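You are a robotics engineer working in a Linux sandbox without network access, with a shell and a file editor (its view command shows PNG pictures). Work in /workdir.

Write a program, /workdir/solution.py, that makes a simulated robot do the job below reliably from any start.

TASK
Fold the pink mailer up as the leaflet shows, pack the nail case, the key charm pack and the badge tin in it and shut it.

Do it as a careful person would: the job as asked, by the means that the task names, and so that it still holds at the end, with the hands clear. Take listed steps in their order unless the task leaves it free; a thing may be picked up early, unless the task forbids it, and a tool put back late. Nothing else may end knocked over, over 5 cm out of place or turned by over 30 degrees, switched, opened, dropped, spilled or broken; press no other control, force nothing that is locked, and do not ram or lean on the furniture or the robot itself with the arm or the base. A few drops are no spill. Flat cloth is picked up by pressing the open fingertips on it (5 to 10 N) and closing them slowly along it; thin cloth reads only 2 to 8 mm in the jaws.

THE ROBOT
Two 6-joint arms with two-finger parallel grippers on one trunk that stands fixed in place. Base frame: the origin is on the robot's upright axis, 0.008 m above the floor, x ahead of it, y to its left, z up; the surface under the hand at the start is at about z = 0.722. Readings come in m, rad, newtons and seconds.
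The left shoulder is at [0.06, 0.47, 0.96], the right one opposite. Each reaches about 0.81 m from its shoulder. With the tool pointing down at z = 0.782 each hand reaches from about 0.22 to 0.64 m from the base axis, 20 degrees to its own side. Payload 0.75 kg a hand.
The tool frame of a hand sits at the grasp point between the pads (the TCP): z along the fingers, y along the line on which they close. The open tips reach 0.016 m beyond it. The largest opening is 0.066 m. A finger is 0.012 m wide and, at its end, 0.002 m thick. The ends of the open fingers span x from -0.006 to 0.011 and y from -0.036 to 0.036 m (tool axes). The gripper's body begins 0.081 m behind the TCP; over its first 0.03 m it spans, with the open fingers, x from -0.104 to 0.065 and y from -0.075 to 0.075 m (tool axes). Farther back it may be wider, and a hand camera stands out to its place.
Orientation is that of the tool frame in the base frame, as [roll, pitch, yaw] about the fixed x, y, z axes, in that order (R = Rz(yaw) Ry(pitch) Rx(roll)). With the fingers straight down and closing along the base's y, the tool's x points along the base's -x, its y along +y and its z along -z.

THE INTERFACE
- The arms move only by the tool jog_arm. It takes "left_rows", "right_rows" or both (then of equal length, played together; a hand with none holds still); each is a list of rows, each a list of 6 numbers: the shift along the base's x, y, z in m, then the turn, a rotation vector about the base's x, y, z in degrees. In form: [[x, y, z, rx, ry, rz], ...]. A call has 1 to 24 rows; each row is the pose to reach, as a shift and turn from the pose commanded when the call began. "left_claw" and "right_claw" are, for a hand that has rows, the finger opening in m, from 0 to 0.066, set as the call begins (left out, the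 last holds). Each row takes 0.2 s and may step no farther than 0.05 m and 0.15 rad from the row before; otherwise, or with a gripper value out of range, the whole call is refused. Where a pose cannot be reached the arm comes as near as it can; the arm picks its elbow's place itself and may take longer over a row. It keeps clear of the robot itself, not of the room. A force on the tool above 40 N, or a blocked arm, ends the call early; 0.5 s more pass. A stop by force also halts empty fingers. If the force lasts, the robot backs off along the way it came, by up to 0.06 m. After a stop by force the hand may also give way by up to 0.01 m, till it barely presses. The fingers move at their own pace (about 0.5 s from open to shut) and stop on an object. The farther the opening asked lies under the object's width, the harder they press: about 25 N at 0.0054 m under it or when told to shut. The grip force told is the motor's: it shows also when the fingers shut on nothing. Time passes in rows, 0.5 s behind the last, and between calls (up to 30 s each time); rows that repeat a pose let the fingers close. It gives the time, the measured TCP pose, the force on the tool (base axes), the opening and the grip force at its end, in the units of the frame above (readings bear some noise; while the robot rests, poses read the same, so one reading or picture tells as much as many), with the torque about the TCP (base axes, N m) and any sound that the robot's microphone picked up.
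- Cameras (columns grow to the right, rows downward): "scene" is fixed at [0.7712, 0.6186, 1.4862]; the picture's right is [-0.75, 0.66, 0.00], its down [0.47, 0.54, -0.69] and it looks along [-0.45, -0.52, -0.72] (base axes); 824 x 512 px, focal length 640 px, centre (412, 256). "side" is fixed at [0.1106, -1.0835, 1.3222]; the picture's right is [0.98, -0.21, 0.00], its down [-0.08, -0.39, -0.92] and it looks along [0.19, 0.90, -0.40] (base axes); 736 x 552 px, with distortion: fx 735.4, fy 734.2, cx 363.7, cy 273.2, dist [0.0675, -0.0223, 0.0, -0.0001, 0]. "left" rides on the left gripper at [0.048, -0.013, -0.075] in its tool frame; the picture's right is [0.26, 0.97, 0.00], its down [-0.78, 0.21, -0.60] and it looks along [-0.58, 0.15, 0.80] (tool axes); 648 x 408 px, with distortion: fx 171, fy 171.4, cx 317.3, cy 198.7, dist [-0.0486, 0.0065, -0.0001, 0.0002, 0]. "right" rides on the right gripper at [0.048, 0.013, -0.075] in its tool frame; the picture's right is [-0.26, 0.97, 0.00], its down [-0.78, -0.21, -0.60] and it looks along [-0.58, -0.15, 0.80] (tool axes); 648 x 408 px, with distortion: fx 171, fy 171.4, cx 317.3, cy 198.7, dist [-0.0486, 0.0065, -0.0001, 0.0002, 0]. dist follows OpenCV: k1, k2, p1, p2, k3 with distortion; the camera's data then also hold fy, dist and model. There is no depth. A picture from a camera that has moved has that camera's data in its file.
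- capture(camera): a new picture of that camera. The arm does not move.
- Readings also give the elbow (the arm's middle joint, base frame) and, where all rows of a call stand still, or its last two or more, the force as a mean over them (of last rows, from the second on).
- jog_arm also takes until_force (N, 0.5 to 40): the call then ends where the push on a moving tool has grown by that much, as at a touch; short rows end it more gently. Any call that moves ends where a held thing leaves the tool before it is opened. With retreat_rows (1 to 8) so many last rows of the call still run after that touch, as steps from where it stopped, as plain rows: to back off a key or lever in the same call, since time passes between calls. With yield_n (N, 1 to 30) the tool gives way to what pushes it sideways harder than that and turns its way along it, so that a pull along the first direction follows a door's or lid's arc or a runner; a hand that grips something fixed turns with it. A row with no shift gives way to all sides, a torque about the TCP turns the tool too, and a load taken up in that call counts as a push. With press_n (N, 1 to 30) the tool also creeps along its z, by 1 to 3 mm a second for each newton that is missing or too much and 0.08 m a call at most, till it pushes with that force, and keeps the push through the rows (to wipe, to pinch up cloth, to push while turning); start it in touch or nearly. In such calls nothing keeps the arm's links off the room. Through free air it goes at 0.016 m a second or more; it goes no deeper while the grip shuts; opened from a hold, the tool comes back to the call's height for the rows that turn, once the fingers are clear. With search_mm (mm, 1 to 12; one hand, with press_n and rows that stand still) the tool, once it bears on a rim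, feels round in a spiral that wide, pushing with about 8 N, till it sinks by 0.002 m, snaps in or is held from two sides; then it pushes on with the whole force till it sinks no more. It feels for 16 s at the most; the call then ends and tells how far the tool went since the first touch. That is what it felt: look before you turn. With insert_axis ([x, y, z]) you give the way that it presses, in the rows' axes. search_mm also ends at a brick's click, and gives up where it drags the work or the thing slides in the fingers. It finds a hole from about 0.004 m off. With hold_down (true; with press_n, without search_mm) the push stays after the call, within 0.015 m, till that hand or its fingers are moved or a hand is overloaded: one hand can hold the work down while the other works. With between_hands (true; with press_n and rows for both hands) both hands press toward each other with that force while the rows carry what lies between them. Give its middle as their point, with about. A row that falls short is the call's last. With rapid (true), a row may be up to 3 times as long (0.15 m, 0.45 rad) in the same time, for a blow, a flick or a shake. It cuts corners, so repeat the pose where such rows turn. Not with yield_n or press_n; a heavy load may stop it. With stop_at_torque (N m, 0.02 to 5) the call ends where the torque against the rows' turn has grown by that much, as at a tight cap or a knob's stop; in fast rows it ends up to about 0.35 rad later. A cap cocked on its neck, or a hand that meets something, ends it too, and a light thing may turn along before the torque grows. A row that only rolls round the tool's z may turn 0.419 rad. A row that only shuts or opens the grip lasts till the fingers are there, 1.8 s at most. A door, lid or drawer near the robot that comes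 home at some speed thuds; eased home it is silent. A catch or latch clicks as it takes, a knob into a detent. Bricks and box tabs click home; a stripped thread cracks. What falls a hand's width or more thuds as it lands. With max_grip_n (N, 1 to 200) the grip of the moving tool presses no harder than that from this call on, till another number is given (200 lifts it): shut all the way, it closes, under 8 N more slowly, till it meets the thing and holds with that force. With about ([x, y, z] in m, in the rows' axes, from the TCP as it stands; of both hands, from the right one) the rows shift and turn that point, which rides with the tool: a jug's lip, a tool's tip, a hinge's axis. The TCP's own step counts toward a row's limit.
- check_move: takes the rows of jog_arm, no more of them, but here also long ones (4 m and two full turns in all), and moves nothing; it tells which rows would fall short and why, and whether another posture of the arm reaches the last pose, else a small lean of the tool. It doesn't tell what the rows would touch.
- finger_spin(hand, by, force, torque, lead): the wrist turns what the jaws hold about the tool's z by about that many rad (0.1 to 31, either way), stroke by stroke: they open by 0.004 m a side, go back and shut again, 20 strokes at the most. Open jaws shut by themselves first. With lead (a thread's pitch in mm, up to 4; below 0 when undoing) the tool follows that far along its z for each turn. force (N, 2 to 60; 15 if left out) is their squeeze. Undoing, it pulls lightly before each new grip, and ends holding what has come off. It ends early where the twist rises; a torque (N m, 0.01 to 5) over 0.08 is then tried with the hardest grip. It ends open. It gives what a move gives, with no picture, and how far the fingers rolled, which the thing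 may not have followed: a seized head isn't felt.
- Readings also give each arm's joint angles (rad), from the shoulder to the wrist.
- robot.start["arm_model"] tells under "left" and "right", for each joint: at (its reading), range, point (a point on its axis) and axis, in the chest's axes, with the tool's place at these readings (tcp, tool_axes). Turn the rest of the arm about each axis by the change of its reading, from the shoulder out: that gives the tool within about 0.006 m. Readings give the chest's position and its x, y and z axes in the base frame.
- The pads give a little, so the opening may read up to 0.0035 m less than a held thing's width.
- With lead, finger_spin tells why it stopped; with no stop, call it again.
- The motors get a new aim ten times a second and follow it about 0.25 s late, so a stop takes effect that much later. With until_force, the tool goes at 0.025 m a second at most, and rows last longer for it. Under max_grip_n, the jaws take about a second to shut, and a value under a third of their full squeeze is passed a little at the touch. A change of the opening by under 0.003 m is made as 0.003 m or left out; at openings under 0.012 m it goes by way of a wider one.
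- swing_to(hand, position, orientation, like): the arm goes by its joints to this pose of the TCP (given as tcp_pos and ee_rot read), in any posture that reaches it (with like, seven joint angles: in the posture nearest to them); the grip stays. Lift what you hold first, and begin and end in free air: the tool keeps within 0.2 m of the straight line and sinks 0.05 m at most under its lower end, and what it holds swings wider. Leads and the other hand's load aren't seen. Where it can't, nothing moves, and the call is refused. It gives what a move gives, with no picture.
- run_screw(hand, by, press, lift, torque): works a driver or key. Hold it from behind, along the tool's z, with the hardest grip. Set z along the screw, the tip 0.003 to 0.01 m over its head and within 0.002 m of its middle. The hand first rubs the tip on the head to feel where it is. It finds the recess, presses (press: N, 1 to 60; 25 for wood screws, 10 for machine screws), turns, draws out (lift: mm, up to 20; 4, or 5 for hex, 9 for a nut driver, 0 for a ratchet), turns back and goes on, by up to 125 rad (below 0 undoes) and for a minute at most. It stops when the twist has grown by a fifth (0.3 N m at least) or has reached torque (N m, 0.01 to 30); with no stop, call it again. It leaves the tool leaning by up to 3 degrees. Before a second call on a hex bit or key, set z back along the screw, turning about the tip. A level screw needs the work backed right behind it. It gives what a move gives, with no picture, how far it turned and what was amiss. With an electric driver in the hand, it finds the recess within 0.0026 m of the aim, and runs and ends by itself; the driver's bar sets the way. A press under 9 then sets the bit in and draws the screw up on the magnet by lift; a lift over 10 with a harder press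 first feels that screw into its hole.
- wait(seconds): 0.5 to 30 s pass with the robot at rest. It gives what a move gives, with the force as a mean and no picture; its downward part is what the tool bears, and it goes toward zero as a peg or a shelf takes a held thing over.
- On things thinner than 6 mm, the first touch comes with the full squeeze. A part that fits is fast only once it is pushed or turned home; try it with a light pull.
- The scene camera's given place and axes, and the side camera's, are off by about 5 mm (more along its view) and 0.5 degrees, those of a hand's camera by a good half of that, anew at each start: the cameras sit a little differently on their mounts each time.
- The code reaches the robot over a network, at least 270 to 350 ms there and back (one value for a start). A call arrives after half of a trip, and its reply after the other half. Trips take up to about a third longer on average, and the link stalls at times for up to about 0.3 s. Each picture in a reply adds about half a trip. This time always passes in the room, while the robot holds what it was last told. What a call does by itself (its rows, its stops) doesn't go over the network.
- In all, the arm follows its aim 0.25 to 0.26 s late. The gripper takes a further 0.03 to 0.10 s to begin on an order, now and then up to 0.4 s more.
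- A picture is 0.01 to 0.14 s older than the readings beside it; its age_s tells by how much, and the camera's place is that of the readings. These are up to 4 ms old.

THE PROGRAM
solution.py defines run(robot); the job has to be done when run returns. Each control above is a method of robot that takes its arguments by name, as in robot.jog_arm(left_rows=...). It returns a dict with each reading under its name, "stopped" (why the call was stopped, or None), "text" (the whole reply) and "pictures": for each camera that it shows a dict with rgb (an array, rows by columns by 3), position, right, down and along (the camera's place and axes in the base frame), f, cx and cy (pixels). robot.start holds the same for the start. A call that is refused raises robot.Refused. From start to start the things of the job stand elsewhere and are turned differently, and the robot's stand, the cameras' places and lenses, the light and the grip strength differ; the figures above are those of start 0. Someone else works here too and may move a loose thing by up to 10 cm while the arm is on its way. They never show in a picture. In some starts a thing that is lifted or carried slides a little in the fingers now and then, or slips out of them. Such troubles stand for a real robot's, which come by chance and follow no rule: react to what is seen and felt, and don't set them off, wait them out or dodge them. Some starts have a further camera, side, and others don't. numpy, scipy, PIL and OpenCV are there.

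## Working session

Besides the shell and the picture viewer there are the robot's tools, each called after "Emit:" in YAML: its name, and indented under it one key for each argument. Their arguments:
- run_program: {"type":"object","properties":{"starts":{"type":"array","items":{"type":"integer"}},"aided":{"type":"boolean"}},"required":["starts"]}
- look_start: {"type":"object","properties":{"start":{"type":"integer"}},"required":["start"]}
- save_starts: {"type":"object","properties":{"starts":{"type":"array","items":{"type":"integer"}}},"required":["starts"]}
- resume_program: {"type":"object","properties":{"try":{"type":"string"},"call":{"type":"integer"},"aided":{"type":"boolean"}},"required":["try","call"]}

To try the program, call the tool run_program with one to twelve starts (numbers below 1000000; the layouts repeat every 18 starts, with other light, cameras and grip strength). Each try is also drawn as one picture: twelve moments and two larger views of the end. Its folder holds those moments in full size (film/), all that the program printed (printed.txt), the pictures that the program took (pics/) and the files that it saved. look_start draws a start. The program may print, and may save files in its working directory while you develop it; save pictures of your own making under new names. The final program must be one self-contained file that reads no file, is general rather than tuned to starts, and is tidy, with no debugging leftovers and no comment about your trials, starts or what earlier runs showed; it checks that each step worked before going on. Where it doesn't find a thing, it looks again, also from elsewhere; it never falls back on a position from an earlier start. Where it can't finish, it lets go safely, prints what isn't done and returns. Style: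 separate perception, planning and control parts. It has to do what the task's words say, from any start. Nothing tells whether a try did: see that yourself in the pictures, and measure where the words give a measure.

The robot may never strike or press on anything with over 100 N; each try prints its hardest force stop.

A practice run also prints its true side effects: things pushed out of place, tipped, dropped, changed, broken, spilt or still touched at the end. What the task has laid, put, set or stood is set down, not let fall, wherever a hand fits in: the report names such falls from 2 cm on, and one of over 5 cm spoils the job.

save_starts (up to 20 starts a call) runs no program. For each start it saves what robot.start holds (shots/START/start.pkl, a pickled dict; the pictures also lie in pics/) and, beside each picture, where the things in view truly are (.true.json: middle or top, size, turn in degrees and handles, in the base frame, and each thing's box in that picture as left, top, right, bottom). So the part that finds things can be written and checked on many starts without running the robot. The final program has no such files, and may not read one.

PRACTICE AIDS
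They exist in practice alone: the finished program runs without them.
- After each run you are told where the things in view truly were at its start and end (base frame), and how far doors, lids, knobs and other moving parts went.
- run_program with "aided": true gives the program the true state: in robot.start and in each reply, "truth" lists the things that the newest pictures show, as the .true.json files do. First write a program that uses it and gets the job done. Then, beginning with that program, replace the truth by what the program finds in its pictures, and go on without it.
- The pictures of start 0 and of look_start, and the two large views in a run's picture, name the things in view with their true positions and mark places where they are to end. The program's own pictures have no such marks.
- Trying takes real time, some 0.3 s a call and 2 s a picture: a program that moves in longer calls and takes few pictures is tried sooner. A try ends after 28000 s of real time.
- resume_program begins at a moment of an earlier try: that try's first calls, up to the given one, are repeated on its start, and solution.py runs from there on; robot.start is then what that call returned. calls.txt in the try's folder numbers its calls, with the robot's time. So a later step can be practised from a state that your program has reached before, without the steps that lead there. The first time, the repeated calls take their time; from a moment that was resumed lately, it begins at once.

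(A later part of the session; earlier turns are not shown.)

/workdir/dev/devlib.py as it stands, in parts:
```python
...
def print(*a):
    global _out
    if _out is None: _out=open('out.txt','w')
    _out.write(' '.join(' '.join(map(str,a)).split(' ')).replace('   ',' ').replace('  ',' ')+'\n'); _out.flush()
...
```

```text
truly, at the end (base frame, m): pink mailer middle [0.394, 0.062, 0.731], turned -89.0 degrees; nail case middle [0.396, 0.008, 0.741], turned 179.0 degrees; pink mailer inside top [0.398, 0.062, 0.733], turned -89.0 degrees; key charm pack middle [0.396, 0.121, 0.742], turned 91.0 degrees; badge tin middle [0.395, 0.062, 0.742], turned -179.0 degrees; pink mailer left wall top middle [0.392, 0.157, 0.795], turned to 85.3 degrees (shut 90.0, open 0.0); pink mailer left lid wing middle [0.393, 0.15, 0.769], turned to 89.1 degrees (shut 90.0, open 0.0); pink mailer left outer wall middle [0.392, 0.161, 0.763], turned to 89.6 degrees (shut 90.0, open 0.0); pink mailer left front ear middle [0.359, 0.157, 0.762], turned to 89.5 degrees (shut 90.0, open 0.0); pink mailer left inner wall middle [0.392, 0.154, 0.764], turned to 94.0 degrees (shut 90.0, open 0.0); pink mailer left back ear middle [0.424, 0.158, 0.761], turned to 89.5 degrees (shut 90.0, open 0.0); pink mailer right wall top middle [0.396, -0.033, 0.794], turned to 92.5 degrees (shut 90.0, open 0.0); pink mailer lid middle [0.394, 0.062, 0.792], turned to 91.1 degrees (shut 90.0, open 0.0); pink mailer right outer wall middle [0.396, -0.036, 0.763], turned to 89.6 degrees (shut 90.0, open 0.0); pink mailer right lid wing middle [0.396, -0.025, 0.769], turned to 89.0 degrees (shut 90.0, open 0.0); pink mailer right front ear middle [0.363, -0.034, 0.762], turned to 89.5 degrees (shut 90.0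, open 0.0)
truly, parts that move: pink mailer left outer wall turns from 90 (shut) to 0 (open) degrees: -0 at the start, -0.3 to 90.4 on the way, 89.6 at the end; pink mailer left wall top turns from 90 (shut) to 0 (open) degrees: 0 at the start, -3 to 99.4 on the way, 85.3 at the end; pink mailer left front ear turns from 90 (shut) to 0 (open) degrees: -0 at the start, -11.1 to 170.9 on the way, 89.5 at the end; pink mailer left inner wall turns from 90 (shut) to 0 (open) degrees: 0 at the start, 0 to 109.5 on the way, 94 at the end; pink mailer left back ear turns from 90 (shut) to 0 (open) degrees: 0 at the start, -32.7 to 165.7 on the way, 89.5 at the end; pink mailer front wall turns from 90 (shut) to 0 (open) degrees: 0 at the start, 0 to 142.5 on the way, 89.2 at the end; pink mailer back wall turns from 90 (shut) to 0 (open) degrees: -0 at the start, -0 to 91.2 on the way, 91.2 at the end; pink mailer right front ear turns from 90 (shut) to 0 (open) degrees: -0 at the start, -11.3 to 169.1 on the way, 89.5 at the end
The mailer is folded, packed and shut.

start 116: the program ran to its end; ended at 1128 s after 545 calls; force stops 0; side effects: none; picture: runs/048_start116/film.png
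truly, at the start (base frame, m): pink mailer middle [0.322, 0.01, 0.722], turned -88.0 degrees; nail case middle [0.356, -0.318, 0.729], turned 114.0 degrees; pink mailer inside top [0.326, 0.01, 0.723], turned -88.0 degrees; key charm pack middle [0.466, -0.349, 0.729], turned 92.0 degrees; badge tin middle [0.431, 0.263, 0.729], turned 9.0 degrees; pink mailer left outer wall middle [0.316, 0.14, 0.722], turned to -0.0 degrees (shut 90.0, open 0.0); pink mailer left back ear middle [0.406, 0.135, 0.722], turned to 0.0 degrees (shut 90.0, open 0.0); pink mailer left wall top middle [0.315, 0.175, 0.722], turned to 0.0 degrees (shut 90.0, open 0.0); pink mailer right inner wall middle [0.33, -0.189, 0.722], turned to 0.0 degrees (shut 90.0, open 0.0); pink mailer back wall middle [0.412, 0.014, 0.722], turned to -0.0 degrees (shut 90.0, open 0.0); pink mailer left front ear middle [0.228, 0.127, 0.722], turned to -0.0 degrees (shut 90.0, open 0.0); pink mailer left inner wall middle [0.314, 0.209, 0.722], turned to 0.0 degrees (shut 90.0, open 0.0); pink mailer front wall middle [0.232, 0.006, 0.722], turned to -0.0 degrees (shut 90.0, open 0.0); pink mailer right wall top middle [0.329, -0.155, 0.722], turned to 0.0 degrees (shut 90.0, open 0.0); pink mailer right back ear middle [0.416, -0.107, 0.722], turned to 0.0 degrees (shut 90.0, open 0.0); pink mailer left lid wing middle [0.497, 0.128, 0.722], turned to 0.0 degrees (shut 90.0, open 0.0)
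truly, at the end (base frame, m): pink mailer middle [0.391, 0.067, 0.722], turned -89.0 degrees; nail case middle [0.395, 0.01, 0.732], turned 179.0 degrees; pink mailer inside top [0.395, 0.067, 0.723], turned -89.0 degrees; key charm pack middle [0.393, 0.122, 0.732], turned -89.0 degrees; badge tin middle [0.395, 0.062, 0.732], turned -21.0 degrees; pink mailer left wall top middle [0.39, 0.162, 0.785], turned to 81.4 degrees (shut 90.0, open 0.0); pink mailer left lid wing middle [0.39, 0.154, 0.759], turned to 89.1 degrees (shut 90.0, open 0.0); pink mailer left outer wall middle [0.39, 0.166, 0.753], turned to 89.6 degrees (shut 90.0, open 0.0); pink mailer left front ear middle [0.356, 0.162, 0.752], turned to 89.5 degrees (shut 90.0, open 0.0); pink mailer left inner wall middle [0.39, 0.158, 0.755], turned to 97.9 degrees (shut 90.0, open 0.0); pink mailer left back ear middle [0.422, 0.163, 0.751], turned to 89.5 degrees (shut 90.0, open 0.0); pink mailer right wall top middle [0.393, -0.028, 0.785], turned to 79.7 degrees (shut 90.0, open 0.0); pink mailer lid middle [0.391, 0.067, 0.782], turned to 91.1 degrees (shut 90.0, open 0.0); pink mailer right outer wall middle [0.393, -0.031, 0.753], turned to 89.6 degrees (shut 90.0, open 0.0); pink mailer right lid wing middle [0.393, -0.02, 0.759], turned to 89.1 degrees (shut 90.0, open 0.0); pink mailer right front ear middle [0.359, -0.029, 0.752], turned to 89.5 degrees (shut 90.0, open 0.0)
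truly, parts that move: pink mailer left outer wall turns from 90 (shut) to 0 (open) degrees: -0 at the start, -0 to 90.4 on the way, 89.6 at the end; pink mailer left back ear turns from 90 (shut) to 0 (open) degrees: 0 at the start, -34.1 to 166.1 on the way, 89.5 at the end; pink mailer left wall top turns from 90 (shut) to 0 (open) degrees: 0 at the start, -3.4 to 99.5 on the way, 81.4 at the end; pink mailer right inner wall turns from 90 (shut) to 0 (open) degrees: 0 at the start, 0 to 111.6 on the way, 99.5 at the end; pink mailer back wall turns from 90 (shut) to 0 (open) degrees: -0 at the start, -0 to 91.2 on the way, 91.2 at the end; pink mailer left front ear turns from 90 (shut) to 0 (open) degrees: -0 at the start, -11.1 to 168.5 on the way, 89.5 at the end; pink mailer left inner wall turns from 90 (shut) to 0 (open) degrees: 0 at the start, 0 to 111.6 on the way, 97.9 at the end; pink mailer front wall turns from 90 (shut) to 0 (open) degrees: -0 at the start, -0 to 142.4 on the way, 89.2 at the end
The mailer is folded, packed and shut.
```

```bash
cd /workdir; ls runs/048_start100 runs/048_start100/film; ls runs/048_start100/pics | wc -l; ls runs/048_start100/pics | tail -30 | tr '\n' ' '; sed -n '1,3p' runs/048_start100/calls.txt | cut -c1-400; grep -n "stop" runs/048_start100/calls.txt | cut -c1-300 | tail -5
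```

```text
runs/048_start100:
calls.txt
film
film.png
pics
printed.txt
solution.py

runs/048_start100/film:
00_0s.png
01_60s.png
02_94s.png
03_158s.png
04_216s.png
05_344s.png
06_503s.png
07_728s.png
08_853s.png
09_1021s.png
10_1198s.png
11_1407s.png
264
598_right.json 598_right.png 607_right.json 607_right.png 612_left.json 612_left.png 614_left.json 614_left.png 616_left.json 616_left.png 627_left.json 627_left.png 659_left.json 659_left.png 661_left.json 661_left.png 663_left.json 663_left.png 685_left.json 685_left.png 687_left.json 687_left.png 709_left.json 709_left.png 721_left.json 721_left.png 726_left.json 726_left.png 745_left.json 745_left.png 1 1.0 s swing_to
2 2.0 s swing_to
3 4.5 s jog_arm
```

```bash
cd /workdir && for s in 100 113 106 101 112; do echo $s; ls runs/048_start$s/pics | grep png | sed 's/.png//; s/_left/l/; s/_right/r/; s/_scene/s/; s/_side/d/' | tr '\n' ' '; echo; done; sed -n '570,640p' runs/048_start100/calls.txt | awk '{printf "%s:%s%s ", $1, $2, substr($4,1,1)}'; cat dev/mont.py; cat runs/048_start100/pics/627_left.json
```

```text
100
000l 000r 000s 000d 004s 005r 006l 007d 011l 013l 016l 019l 021l 025r 028r 030r 033r 035r 039l 040s 042l 044r 047r 050r 062r 064l 066l 069l 071l 083l 085r 096r 115l 132l 137s 138r 139l 140d 143l 145l 148l 150l 152l 155l 157l 159l 162l 165r 167r 169r 172r 174r 177r 179r 181r 184r 187l 189l 191l 210l 241l 243r 245r 262l 271l 273l 275l 288l 290r 292r 302r 314r 317r 326l 343l 350r 352l 361r 378r 380r 393r 415r 422l 424r 434l 446l 468l 476r 478r 481r 484r 485s 487r 489r 494r 500r 503r 506r 510r 512r 514r 516r 518r 523r 529r 532l 535l 539l 541l 543l 548l 554l 557r 564l 583l 588r 590l 598r 607r 612l 614l 616l 627l 659l 661l 663l 685l 687l 709l 721l 726l 745l 
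113
000l 000r 000s 000d 005s 006r 007l 008d 012l 014l 017l 020l 022l 026r 029r 031r 034r 036r 040l 042l 044s 046l 048l 051l 053l 064l 067r 079r 084s 085r 086l 087d 090l 093l 095l 098l 100l 103l 105l 108l 110l 114r 116r 118r 121r 124r 126r 129r 131r 134r 137r 139l 142l 161l 193l 195r 197r 208r 226l 234l 237l 239l 252l 254r 256r 267r 280r 282r 291l 308l 315r 317l 327r 344r 346r 359r 381r 388l 390r 400l 412l 434l 442r 444r 447r 450r 452r 454r 459r 466r 469r 472r 475r 478r 480r 487r 493r 496l 499l 502l 504l 506l 511l 518l 521r 528l 547l 552r 554l 561r 571r 576l 578l 580l 590l 622l 624l 626l 648l 650l 652l 674l 676l 
106
000l 000r 000s 000d 004s 005r 006l 007d 011l 013l 016l 019l 021l 025r 028r 030r 033r 035r 039l 042r 044r 047r 059r 061l 062s 064r 066l 069r 080r 099l 117l 122s 123r 124l 125d 128l 130l 133l 135l 137l 140l 142l 145l 147l 150r 153r 155r 157r 160r 162r 164r 167r 169r 172l 174l 177l 196l 227l 229r 231r 248l 257l 259l 261l 270l 283l 285r 287r 300r 302r 311l 329l 335r 337l 347r 364r 366r 379r 402r 409l 411r 421l 433l 449r 457l 477l 493r 502l 522l 537r 546l 565l 567l 
101
000l 000r 000s 000d 004s 005r 006l 007d 011l 013l 016l 019l 021l 025r 028r 030r 033r 035r 039l 040s 042l 043s 045l 047l 050l 052l 064l 066r 078r 083s 084r 085l 086d 089l 092l 094l 097l 099l 102l 104l 107l 109l 113r 115r 117r 120r 122r 125r 127r 130r 132r 135l 138l 140l 159l 191l 193r 195r 213l 233r 239l 258r 265l 284r 291l 299l 301l 303l 316l 318r 321r 333r 335r 345l 362l 368r 370l 380r 397r 399r 411r 433r 441l 443r 452l 465l 487l 494r 496r 499r 502r 504r 506r 512r 518r 521r 524r 527r 532r 534r 541r 547r 550l 553l 557l 559l 561l 566l 572l 575r 582l 601l 606r 608l 616r 625r 630l 632l 634l 645l 666l 
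112
000l 000r 000s 000d 004s 005r 006l 007d 011l 013l 016l 019l 021l 025r 028r 030r 033r 035r 039l 040s 042l 043s 045l 047l 050l 052l 064l 066r 078r 097l 102s 103r 104l 105d 108l 111l 113l 116l 118l 120l 123l 126l 128l 131r 134r 136r 139r 141r 143r 146r 148r 150r 154l 156l 158l 177l 209l 211r 213r 230l 250r 256l 265l 267l 269l 282l 284r 286r 299r 301r 311l 328l 334r 336l 346r 363r 365r 378r 398r 404l 406r 416l 428l 448l 455r 457r 460r 463r 466r 468r 476r 482r 485r 488r 491r 494r 496r 503r 509r 512l 515l 518l 520l 523l 528l 534l 537r 544l 563l 568r 570l 578r 587r 592l 594l 596l 607l 626l 
570:1197.9j 571:1202.0j 572:1202.3c 573:1204.7j 574:1206.5j 575:1207.9j 576:1209.3j 577:1210.8j 578:1212.2j 579:1214.2j 580:1215.6j 581:1217.0j 582:1218.5j 583:1219.5j 584:1221.5j 585:1222.8j 586:1224.3j 587:1225.7j 588:1226.8j 589:1228.2j 590:1229.5j 591:1231.3j 592:1232.9j 593:1235.4j 594:1236.8j 595:1237.8s 596:1239.3j 597:1240.5j 598:1242.3j 599:1243.8j 600:1246.2j 601:1247.2j 602:1248.3s 603:1249.5j 604:1249.8c 605:1253.1j 606:1253.4c 607:1255.0j 608:1255.3c 609:1261.3j 610:1264.5j 611:1266.2j 612:1267.6j 613:1269.0j 614:1270.5j 615:1272.3j 616:1273.7j 617:1276.3j 618:1282.0j 619:1283.4j 620:1284.5s 621:1285.9j 622:1287.1j 623:1289.2j 624:1290.6j 625:1292.8j 626:1294.0j 627:1295.0s 628:1296.2j 629:1296.6c 630:1300.1j 631:1300.4c 632:1302.8j 633:1304.7j 634:1305.9j 635:1307.1j 636:1308.5j 637:1310.0j 638:1311.4j 639:1312.9j 640:1314.4j import sys,glob,cv2,numpy as np
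def montage(ims,cols,out,labels=None):
    h=max(i.shape[0] for i in ims);w=max(i.shape[1] for i in ims)
    M=np.zeros((h*((len(ims)+cols-1)//cols),w*cols,3),np.uint8)
    for k,i in enumerate(ims):
        y,x=k//cols*h,k%cols*w
        M[y:y+i.shape[0],x:x+i.shape[1]]=i
        if labels: cv2.putText(M,labels[k],(x+3,y+14),0,0.5,(0,255,255),1,cv2.LINE_AA)
    cv2.imwrite(out,M)
if __name__=='__main__':
    cols=int(sys.argv[1]);sc=float(sys.argv[2]);fs=sys.argv[3:]
    crop=None
    if ',' in fs[0]: crop=list(map(int,fs[0].split(',')));fs=fs[1:]
    ims=[cv2.imread(f) for f in fs]
    if crop: ims=[i[crop[1]:crop[3],crop[0]:crop[2]] for i in ims]
    ims=[cv2.resize(i,None,fx=sc,fy=sc,interpolation=cv2.INTER_AREA if sc<1 else cv2.INTER_CUBIC) for i in ims]
    montage(ims,cols,'/workdir/view/a.png',[f.split('/')[-3][-9:]+' '+f.split('/')[-1][:-4] for f in fs])
{"position": [0.3471, 0.3125, 1.0493], "right": [0.983, 0.1835, -0.0026], "down": [0.1373, -0.7255, 0.6744], "along": [0.1218, -0.6634, -0.7384], "f": 171.0, "cx": 317.3, "cy": 198.7, "fy": 171.4, "dist": [-0.0486, 0.0065, -0.0001, 0.0002, 0], "model": "radial", "age_s": 0.043}
```

```bash
cd /workdir && python3 dev/mont.py 4 1.2 170,40,470,300 runs/048_start100/pics/{500_right,529_right,535_left,554_left}.png runs/048_start113/pics/{466_right,493_right,499_left,518_left}.png
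```

```text
(no output)
```

View /workdir/view/a.png

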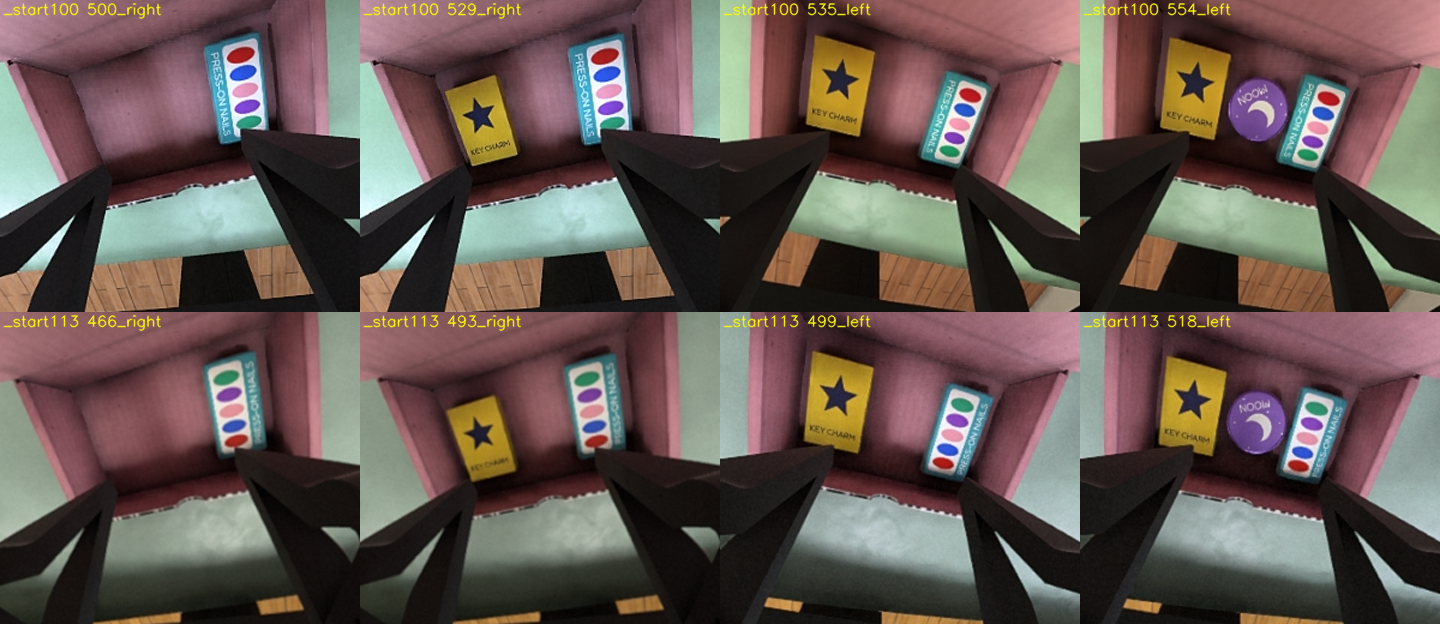

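```bash
cd /workdir && python3 dev/mont.py 4 1.8 220,30,420,220 runs/048_start100/pics/{607_right,627_left,659_left,685_left}.png runs/048_start113/pics/{571_right,590_left,622_left,648_left}.png runs/048_start101/pics/{625_right,645_left,666_left}.png
```

```text
(no output)
```

View /workdir/view/a.png

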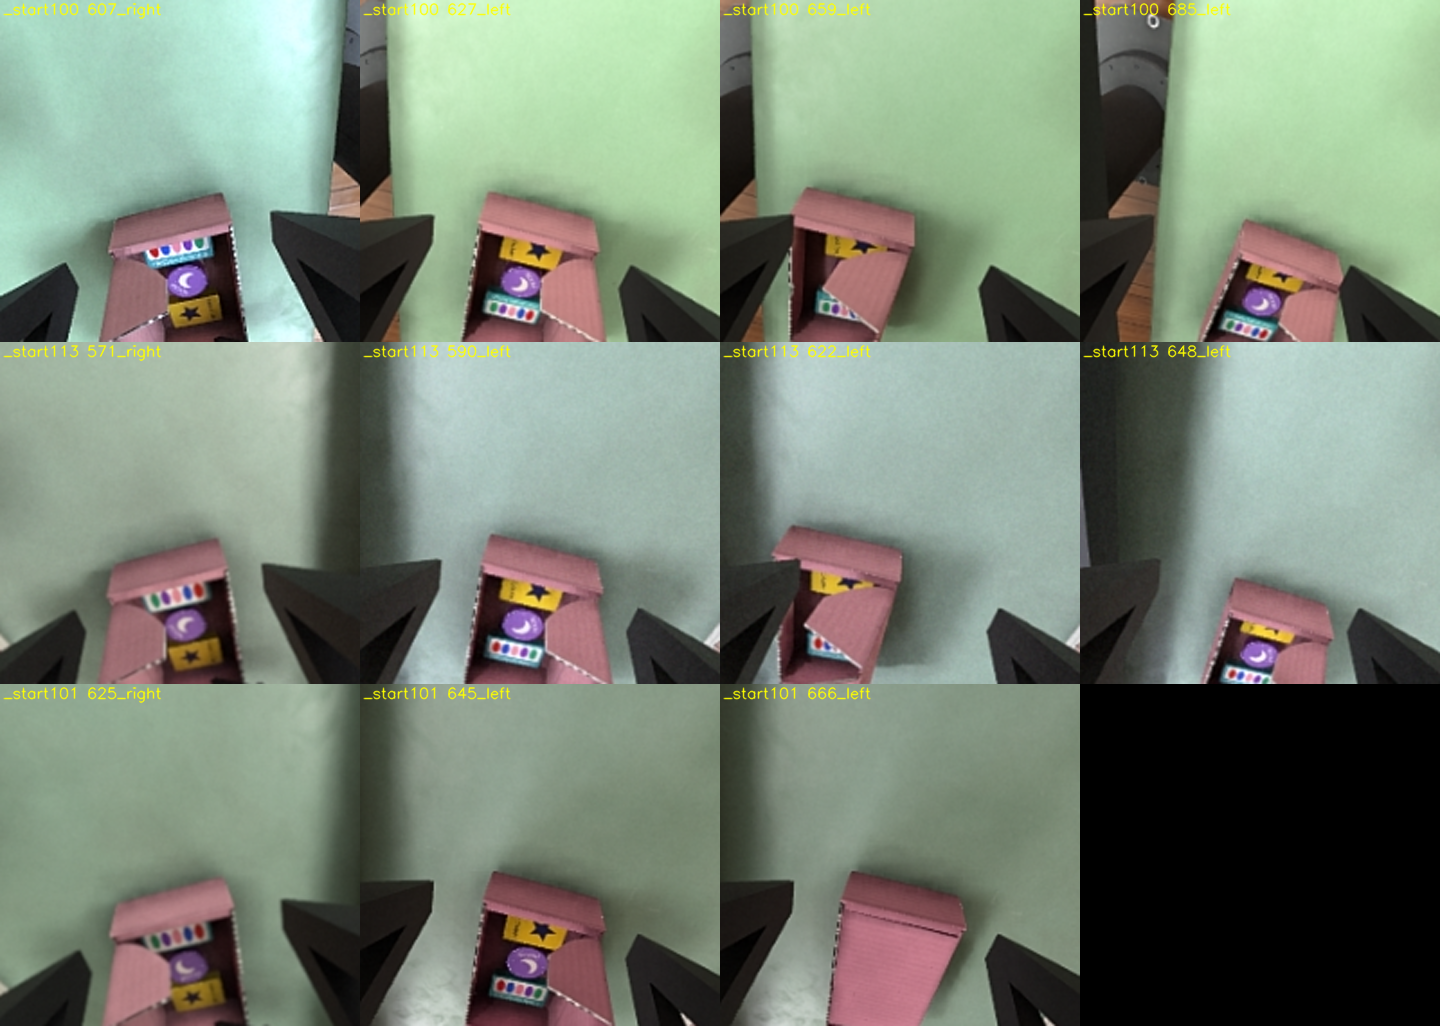

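```bash
cd /workdir; ls runs/048_start106/film runs/048_start101/film | tr '\n' ' '; python3 dev/mont.py 3 2.2 210,60,430,250 runs/048_start106/pics/{311_left,329_left,433_left}.png runs/048_start112/pics/{311_left,328_left,428_left}.png; sed -n '296,318p' runs/048_start106/calls.txt | awk '{printf "%s:%s%s ", $1, $2, substr($4,1,1)}'; echo;  sed -n '296,318p' runs/048_start112/calls.txt | awk '{printf "%s:%s%s ", $1, $2, substr($4,1,1)}'
```

```text
runs/048_start101/film: 00_0s.png 01_40s.png 02_93s.png 03_131s.png 04_195s.png 05_282s.png 06_457s.png 07_633s.png 08_784s.png 09_917s.png 10_1130s.png 11_1288s.png  runs/048_start106/film: 00_0s.png 01_40s.png 02_81s.png 03_120s.png 04_172s.png 05_239s.png 06_395s.png 07_544s.png 08_706s.png 09_827s.png 10_966s.png 11_1088s.png 296:633.1j 297:634.8j 298:636.2j 299:637.5j 300:638.7j 301:640.2j 302:641.6j 303:641.9c 304:645.9j 305:649.5j 306:650.9j 307:652.2j 308:653.7j 309:655.0j 310:657.0j 311:661.1j 312:664.9j 313:666.3j 314:667.3j 315:668.8j 316:670.0j 317:672.5j 318:675.7j 
296:639.2j 297:640.9j 298:642.3j 299:643.4j 300:644.7j 301:646.1j 302:647.6j 303:648.0c 304:652.0j 305:655.6j 306:657.0j 307:658.3j 308:659.3j 309:660.5j 310:662.6j 311:666.6j 312:670.4j 313:671.6j 314:673.2j 315:674.7j 316:676.0j 317:678.4j 318:682.1j 
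```

View /workdir/view/a.png

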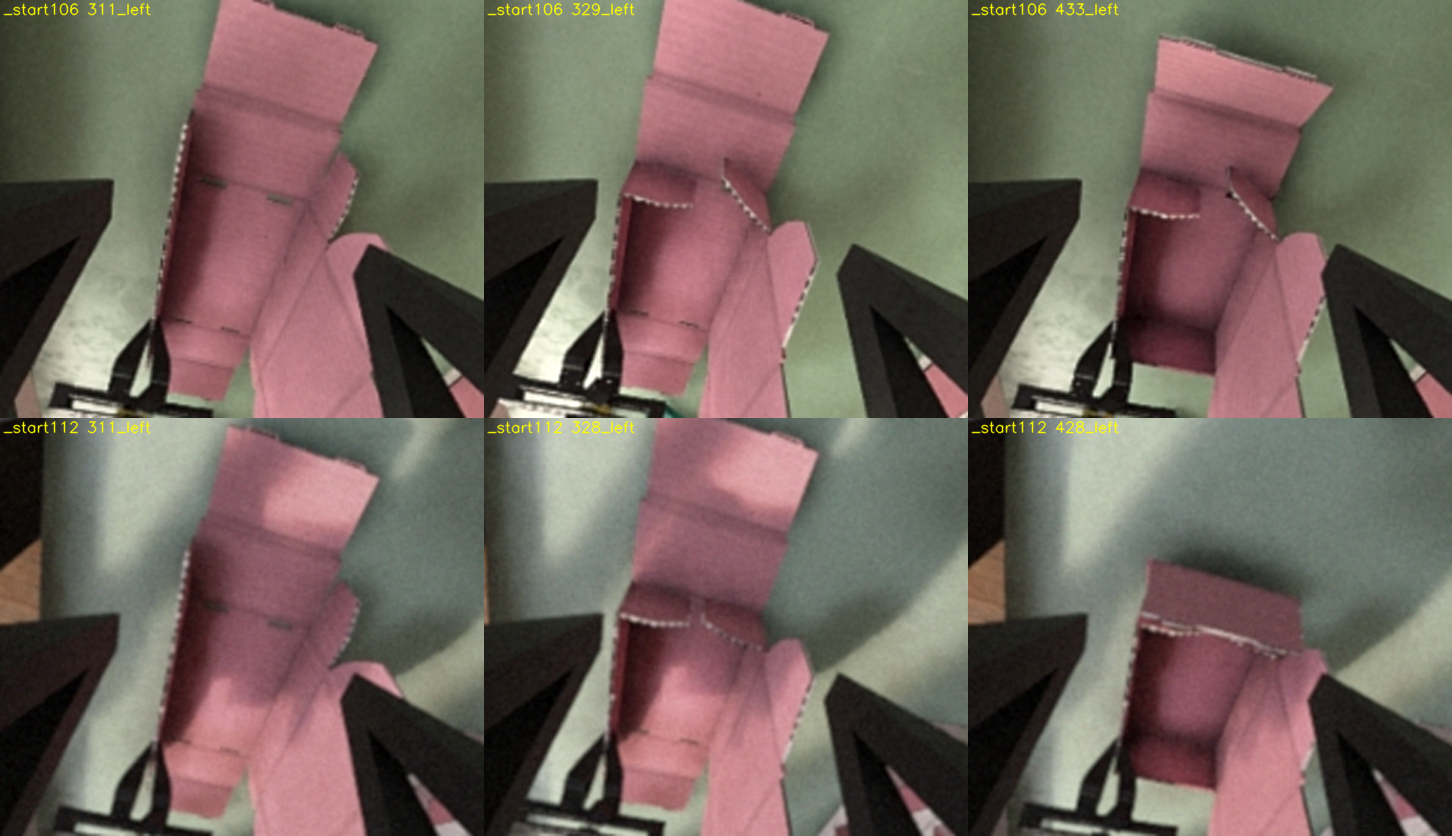

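```bash
cd /workdir && cat dev/ll.py; cat > /tmp/q1.py <<'E'
import pickle,glob,numpy as np
for d in sorted(glob.glob('/workdir/runs/04[67]_*')):
    L=pickle.load(open(d+'/log.pkl','rb'));out=[]
    for i,(k,kw,r) in enumerate(L):
        for h in ('left','right'):
            if kw.get(h+'_claw')==0.009:
                out.append(h[0]+'/'.join(f"{L[j][2][h+'_grip_width']*1000:.1f}" for j in (i-1,i))+f"q{r[h+'_finger_force']:.1f}")
    print(d[-2:],*out)
E
python3 /tmp/q1.py
```

```text
# ll.py run_start first last ck [n0]: per call tip place in the checkpoint's frame, force, width, truth changes
exec(open('/workdir/dev/pre.py').read())
d='/workdir/runs/'+sys.argv[1];log=pickle.load(open(d+'/log.pkl','rb'));st=pickle.load(open(sys.argv[4] if '/' in sys.argv[4] else f'{d}/ck_{sys.argv[4]}.pkl','rb'));n0=int(sys.argv[5]) if len(sys.argv)>5 else 0;F=Frame(*st['F']);old={}
for i,(k,kw,r) in enumerate(log):
    now={''.join(w[0] for w in t['name'].split()[2:]):round(t['now']) for t in r.get('truth',[]) if 'now' in t}
    now.update({t['name'][:4]:tuple(np.int32(np.array(t['centre'])*1000).tolist()) for t in r.get('truth',[]) if t['name'] in('pink mailer',*THINGS)})
    ch=[f'{n}={v}'.replace(' ','') for n,v in sorted(now.items()) if old.get(n)!=v];old.update(now)
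    if int(sys.argv[2])<=i+n0<=int(sys.argv[3]):
        o=f'{i+n0}'
        for h in HANDS:
            if h+'_rows' in kw: a=Arm(h,r);a.offset=st['arms'][h]['offset'];o+=f" {h[0]}{np.int32(np.round(F.local(a.pose[0])))} F{np.int32(a.force)} w{a.width:.1f}/{kw.get(h+'_claw',-.001)*1000:.0f} q{a.squeeze:.0f}"
        print(' '.join(o.split()),*ch)
37 l19.2/8.7q0.8 l18.9/8.4q1.2 r19.2/8.4q0.6 r18.6/6.6q2.3 l19.2/8.7q1.7 r19.2/9.0q1.3
38 l19.2/8.6q0.2 l19.0/8.3q1.3 r19.0/8.3q0.6 r19.0/5.8q4.8 l19.0/8.6q1.7 r19.0/9.1q1.3
39 l18.9/9.6q0.7 l16.8/8.6q0.5 r17.7/9.4q0.5 r17.0/8.5q0.8 l19.2/9.2q2.0 r18.9/9.4q1.0
45 l19.4/9.1q0.7 l18.6/9.1q1.3 r19.0/8.4q0.9 r19.0/8.7q0.9 l17.9/8.0q2.2 r17.5/7.2q1.6
46 l19.2/8.7q0.4 l19.2/8.4q0.7 r19.2/8.4q0.5 r18.0/8.4q0.4 l19.2/9.0q1.3 r19.2/9.0q2.0
52 l19.3/8.7q0.2 l19.3/9.0q0.9 r19.0/8.3q0.2 r19.0/8.5q0.8 l19.0/8.8q2.2 r19.3/9.0q1.1 r19.0/8.5q1.5
58 l19.4/8.7q0.8 l16.3/9.0q0.2 r17.2/8.7q0.6 r19.2/8.8q0.9 l17.4/7.2q4.0 r18.8/7.3q1.5
59 l19.2/8.8q0.1 l20.3/7.7q0.6 l19.2/8.5q0.4 l17.0/5.5q4.6 r19.2/8.5q0.4 r19.0/7.5q0.2 l19.8/8.8q1.5 r17.7/8.5q1.4 r8.5/8.8q1.7
60 l18.8/9.6q0.5 l18.3/9.3q1.2 r19.1/8.7q0.0 r17.7/9.3q0.7
66 l17.2/9.8q0.3 l19.3/9.0q1.1 r20.3/8.8q0.3 r19.2/8.9q0.8 l17.9/9.4q0.9 r19.0/7.0q1.2
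```

```bash
cd /workdir && sed -n 1,250p src/40_vision.py
```

```text
# ----------------------------------------------------------------------------
# Perception: cameras, the flat blank's outline, and the arms' calibration on it
# ----------------------------------------------------------------------------

ALIKE_POINTS = 6
PINK_OVER_TABLE = np.array([0.46, 0.17])
Fit = collections.namedtuple("Fit", "merit support agreement frame folds")


class View:
    """A picture with its camera."""

    def __init__(self, picture, name):
        self.name = name
        self.rgb = np.asarray(picture["rgb"], np.uint8)
        self.smooth = cv2.GaussianBlur(self.rgb.astype(np.float32), (0, 0), 0.7)
        self.place = np.array(picture["position"], float)
        self.axes = Rotation.from_matrix(np.array([picture[k] for k in ("right", "down", "along")]).T).as_matrix()
        self.focal = np.array([picture["f"], picture.get("fy", picture["f"])], float)
        self.centre = np.array([picture["cx"], picture["cy"]], float)
        self.dist = np.array(picture.get("dist", np.zeros(5)), float)

    def ride(self, arm):
        self.q = arm.q
        self.seat = (arm.tool.T @ (self.place - arm.tcp), arm.tool.T @ self.axes)
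        self.place, self.axes = self.carried(arm.offset, arm.mount)

    def carried(self, offset, mount):
        tcp, tool = forward(self.name, self.q + offset)
        return tcp + tool @ (self.seat[0] + mount[:3]), tool @ exp_rot(mount[3:]) @ self.seat[1]

    def project(self, points):
        """Pixels of base-frame points; nan outside the lens."""
        d = (points - self.place) @ self.axes
        depth = np.where(np.hypot(d[..., 0], d[..., 1]) < 2.7 * d[..., 2], d[..., 2], np.nan)
        x, y = d[..., 0] / depth, d[..., 1] / depth
        k1, k2, p1, p2, k3 = self.dist
        r = x * x + y * y
        gain = 1 + r * (k1 + r * (k2 + r * k3))
        bent = [x * gain + 2 * p1 * x * y + p2 * (r + 2 * x * x), y * gain + p1 * (r + 2 * y * y) + 2 * p2 * x * y]
        return np.stack(bent, -1) * self.focal + self.centre

    def rays(self, pixels):
        """Base-frame directions through these pixels."""
        ideal = bent = (np.asarray(pixels, float) - self.centre) / self.focal
        k1, k2, _, _, k3 = self.dist
        for _ in range(8):
            r = np.minimum((ideal ** 2).sum(-1, keepdims=True), 7.3)
            ideal = bent / (1 + r * (k1 + r * (k2 + r * k3)))
        return unit(np.concatenate([ideal, np.ones_like(r)], -1) @ self.axes.T)

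    def on_plane(self, pixels, height):
        """Where the rays through these pixels meet a level plane; far away for those that miss it."""
        rays = self.rays(pixels)
        return self.place + rays * (height - self.place[2]) / np.minimum(rays[..., 2:], -1e-3)

    def from_above(self, image, middle, half, cell=1):
        """A picture of this view laid flat on the level plane through middle: rows along x, columns along y."""
        grid = np.mgrid[-half:half + 1, -half:half + 1, :1][..., 0].transpose(1, 2, 0)
        return sample_image(image, self.project(middle + grid * cell * MM))


def sample_image(image, pixels):
    """Values of a float picture at a 2-d array of pixels; nan outside it."""
    grid = np.nan_to_num(pixels, nan=-99).astype(np.float32)
    return cv2.remap(image, grid, None, cv2.INTER_LINEAR, borderValue=(np.nan,) * 4)


class Frame:
    """Where the mailer lies: the middle of its base, on the table, and its heading in degrees."""

    def __init__(self, origin, heading):
        self.origin = np.array(origin, float)
        self.heading = heading
        self.axes = rz(heading)

    def world(self, local):
        return self.origin + np.asarray(local, float) @ self.axes.T * MM

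    def local(self, world):
        return (world - self.origin) @ self.axes / MM

    def pose(self, local, tool=DOWN):
        return self.world(local), self.axes @ tool

    def moved(self, local, turn=0):
        return Frame(self.world(local), self.heading + turn)

    def way_to(self, goal):
        """Frames that lead to the goal in small steps."""
        steps = int(max(abs(goal.heading - self.heading) / 6, np.linalg.norm(self.local(goal.origin)) / 40)) + 1
        return [Frame(self.origin + (goal.origin - self.origin) * share,
                      self.heading + (goal.heading - self.heading) * share) for share in np.arange(1, steps + 1) / steps]

    def distance(self, other):
        """How far a point 100 mm from the middle may lie from its place in the other frame, in mm."""
        return np.linalg.norm(self.local(other.origin)) + 100 * abs(np.radians(other.heading - self.heading))


def unit(vectors):
    return vectors / np.maximum(np.linalg.norm(vectors, axis=-1, keepdims=True), 1e-12)


def profiles(view, points, tangents, steps):
    """Picture normals of edges at these points, and the picture's values at so many px along them."""
    pixels = view.project(points)
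    along = unit(view.project(points + tangents * 1e-4) - pixels)
    across = np.c_[-along[:, 1], along[:, 0]]
    return across, sample_image(view.smooth, pixels[:, None] + across[:, None] * steps[:, None])


def peaks(rows):
    """Index and height of each row's highest value, and how far between samples its true peak lies."""
    rows = np.nan_to_num(rows, nan=-99)
    i, k = np.arange(len(rows)), rows[:, 1:-1].argmax(1) + 1
    bend = np.minimum(rows[i, k - 1] - 2 * rows[i, k] + rows[i, k + 1], -1e-6)
    return k, rows[i, k], 0.5 * np.clip((rows[i, k - 1] - rows[i, k + 1]) / bend, -2, 2)


def rim_offsets(view, frame, folds, reach):
    """Finds the mailer's outline near its expected place.

    Gives points, picture normals, offsets in px, and how the points move with each crease.
    """
    r, t = frames = stacked_frames(folds)
    eye = frame.local(view.place)
    own = r[RIM_PANELS]
    points = np.einsum("nij,nj->ni", own, RIM_POINTS) + t[RIM_PANELS]
    normals = np.einsum("nij,nj->ni", own, RIM_NORMALS)
    sight = unit(points - eye)
    face = own[:, :, 2] * -np.sign((own[:, :, 2] * sight).sum(1, keepdims=True))
    points += face * CARD / 2 * ((sight * normals).sum(1, keepdims=True) > 0)
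    tangents = np.cross(face, normals)
    aside = unit(np.cross(sight, tangents)) / view.focal[0]
    sight = unit(points - eye)
    shown = meets_card(frames, eye, sight - 4 * aside)
    for pixels in (2, 4, 3 + reach / 2):
        shown &= ~meets_card(frames, eye, sight + pixels * aside)
    steps = np.arange(-reach - 3, reach + 3.01, 0.5)
    across, colour = profiles(view, frame.world(points), tangents @ frame.axes.T, steps)
    pink, light = colour[..., 0] - colour[..., 1], colour.max(2)
    k, drop, fraction = peaks(pink[:, 4:-8] - pink[:, 8:-4])
    i = np.arange(len(k))
    good = (drop > 12) & (light[i, k + 12] > 0.4 * light[i, k]) & (pink[i, k + 12] < 0.4 * pink[i, k])
    good &= shown & (pink[i, k] > 15)
    pivots = np.einsum("pij,pj->pi", r[1:], CREASE_POINTS) + t[1:]
    levers = np.cross(np.einsum("pij,pj->pi", r[1:], CREASE_AXES), points[good, None] - pivots)
    levers = levers * HANGS_ON[RIM_PANELS[good], :, None] @ frame.axes.T * np.radians(MM)
    return frame.world(points[good]), across[good], (steps[k + 6] + fraction / 2)[good], levers


FINGER_EDGES = np.array([[[12.5, 10.2, -4], [8.1, 2.8, 16]], [[8.1, 0, 16], [-1.4, 0, 16]],
                         [[-1.4, 0, 16], [-8.3, 1.85, -4]]])


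def finger_offsets(view, width, reach):
    """As rim_offsets, for the open fingertips' dark outline; the view stands in the tool's frame."""
    share = np.linspace(0.12, 0.88, 7)[:, None, None]
    spans = FINGER_EDGES[:, 1] - FINGER_EDGES[:, 0]
    points = (FINGER_EDGES[:, 0] + spans * share).reshape(-1, 3) + [0, width / 2, 0]
    tangents = np.tile(unit(spans), (len(share), 1))
    points, tangents = np.r_[points, points * [1, -1, 1]] * MM, np.r_[tangents, tangents * [-1, 1, -1]]
    steps = np.arange(-reach - 2, reach + 2.01, 0.5)
    across, colour = profiles(view, points, tangents, steps)
    light = colour.mean(2)
    k, rise, fraction = peaks(light[:, 4:] - light[:, :-4])
    good = rise > 12
    return points[good], across[good], (steps[k + 2] + fraction / 2)[good], np.zeros((good.sum(), 0, 3))


def fit_camera(view, finder, reaches, spread):
    """Moves the view's camera, and the finder's own unknowns, till the finder's edges fit.

    Gives those unknowns, the information matrix and the number of edge points that agree.
    """
    place, axes = view.place, view.axes
    prior = np.diag(1 / np.square(spread))
    state = np.zeros(len(spread))
    for reach in reaches:
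        points, across, offsets, levers = finder(reach, state[6:])
        pixels = view.project(points)
        pull = np.nan_to_num([((view.project(points + e) - pixels) * across).sum(1) / 1e-5 for e in np.eye(3) * 1e-5]).T
        slopes = np.c_[-pull, np.cross(pull, points - view.place), np.einsum("ni,nki->nk", pull, levers)]
        step, scale = np.zeros(len(state)), max(0.5, reach / 5)
        for _ in range(6):
            weights = (1 + ((offsets - slopes @ step) / scale) ** 2) ** -1.5 / scale ** 2 / ALIKE_POINTS
            information = slopes.T @ (slopes * weights[:, None])
            step = np.linalg.solve(information + prior, slopes.T @ (weights * offsets) - prior @ state)
        state = state + step
        view.place, view.axes = place + state[:3], exp_rot(state[3:6]) @ axes
    return state[6:], information + prior * 1e-3, int(np.sum(abs(offsets - slopes @ step) < 0.8))


def fit_camera_to_blank(view, frame):
    """Moves the view's camera to where it stands against the flat blank: (information, support)."""
    seen = Outline(view, frame.origin).climb(frame, {}, (24, 12, 6))[0]
    view.place, view.axes = frame.world(seen.local(view.place)), frame.axes @ seen.axes.T @ view.axes
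    spread = np.r_[[0.05] * 3, [0.25] * 3, [0.01] * len(CREASES)]
    _, information, support = fit_camera(view, lambda reach, _: rim_offsets(view, frame, {}, reach),
                                         (24, 20, 16, 12, 9, 7, 5, 4, 3, 3), spread)
    return information[:6, :6], support


def fit_mount(view, width):
    """How a hand's camera sits off its told seat, from its own fingertips: (twist, information, support)."""
    own = copy.copy(view)
    own.place, own.axes = view.seat
    _, information, support = fit_camera(own, lambda reach, _: finger_offsets(own, width, reach),
                                         (16, 12, 8, 5, 3, 2), [0.01] * 3 + [0.012] * 3)
    return np.r_[own.place - view.seat[0], log_rot(own.axes @ view.seat[1].T)], information, support


def solve_calibration(fits, mounts, frame):
    """Joint offsets and camera seats of both arms, and the blank's frame, from views fitted to it."""
    roots = [np.linalg.cholesky(information / 2).T for _, information in fits]
    spread = np.r_[np.tile(np.r_[np.radians([1.5, 1, 1, 4, 3, 4]), [0.003] * 3, np.radians([0.3] * 3)], 2),
                   0.03, 0.03, 0.02, 0.1]

    def misfits(x):
        turn, out = rot(2, x[27]), []
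        for (view, _), root in zip(fits, roots):
            own = x[:12] if view.name == "left" else x[12:24]
            place, axes = view.carried(own[:6], own[6:])
            place = turn.T @ (place - frame.origin - x[24:27]) + frame.origin
            out.append(root @ np.r_[place - view.place, log_rot(turn.T @ axes @ view.axes.T)])
        return np.array(out)

    def seats(x):
        return np.concatenate([np.linalg.cholesky(mounts[hand][1] * 3).T @ (own - mounts[hand][0])
                               for hand, own in zip(HANDS, (x[6:12], x[18:24]))])

    weights, x = np.ones(len(fits)), np.zeros(28)
    for _ in range(4):
        x = least_squares(lambda y: np.r_[(misfits(y) * weights[:, None]).ravel(), seats(y), y / spread], x,
                          x_scale=spread, method="lm").x
        errors = np.linalg.norm(misfits(x), axis=1)
        weights = 1 / (1 + (errors / max(4.0, 2 * np.median(errors))) ** 2)
    return x[:24].reshape(2, 2, 6), Frame(frame.origin + x[24:27], frame.heading + np.degrees(x[27])), errors


def tint(colour):
    """Redness and blueness against green, which shade leaves much the same."""
    return np.log((colour[..., [0, 2]] + 6) / (colour[..., 1:2] + 6))


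class Outline:
    """Rays through a picture that vote for card (1) or against it (-1), but for those that may show an arm or a thing."""

    def __init__(self, view, middle, count=2500):
```

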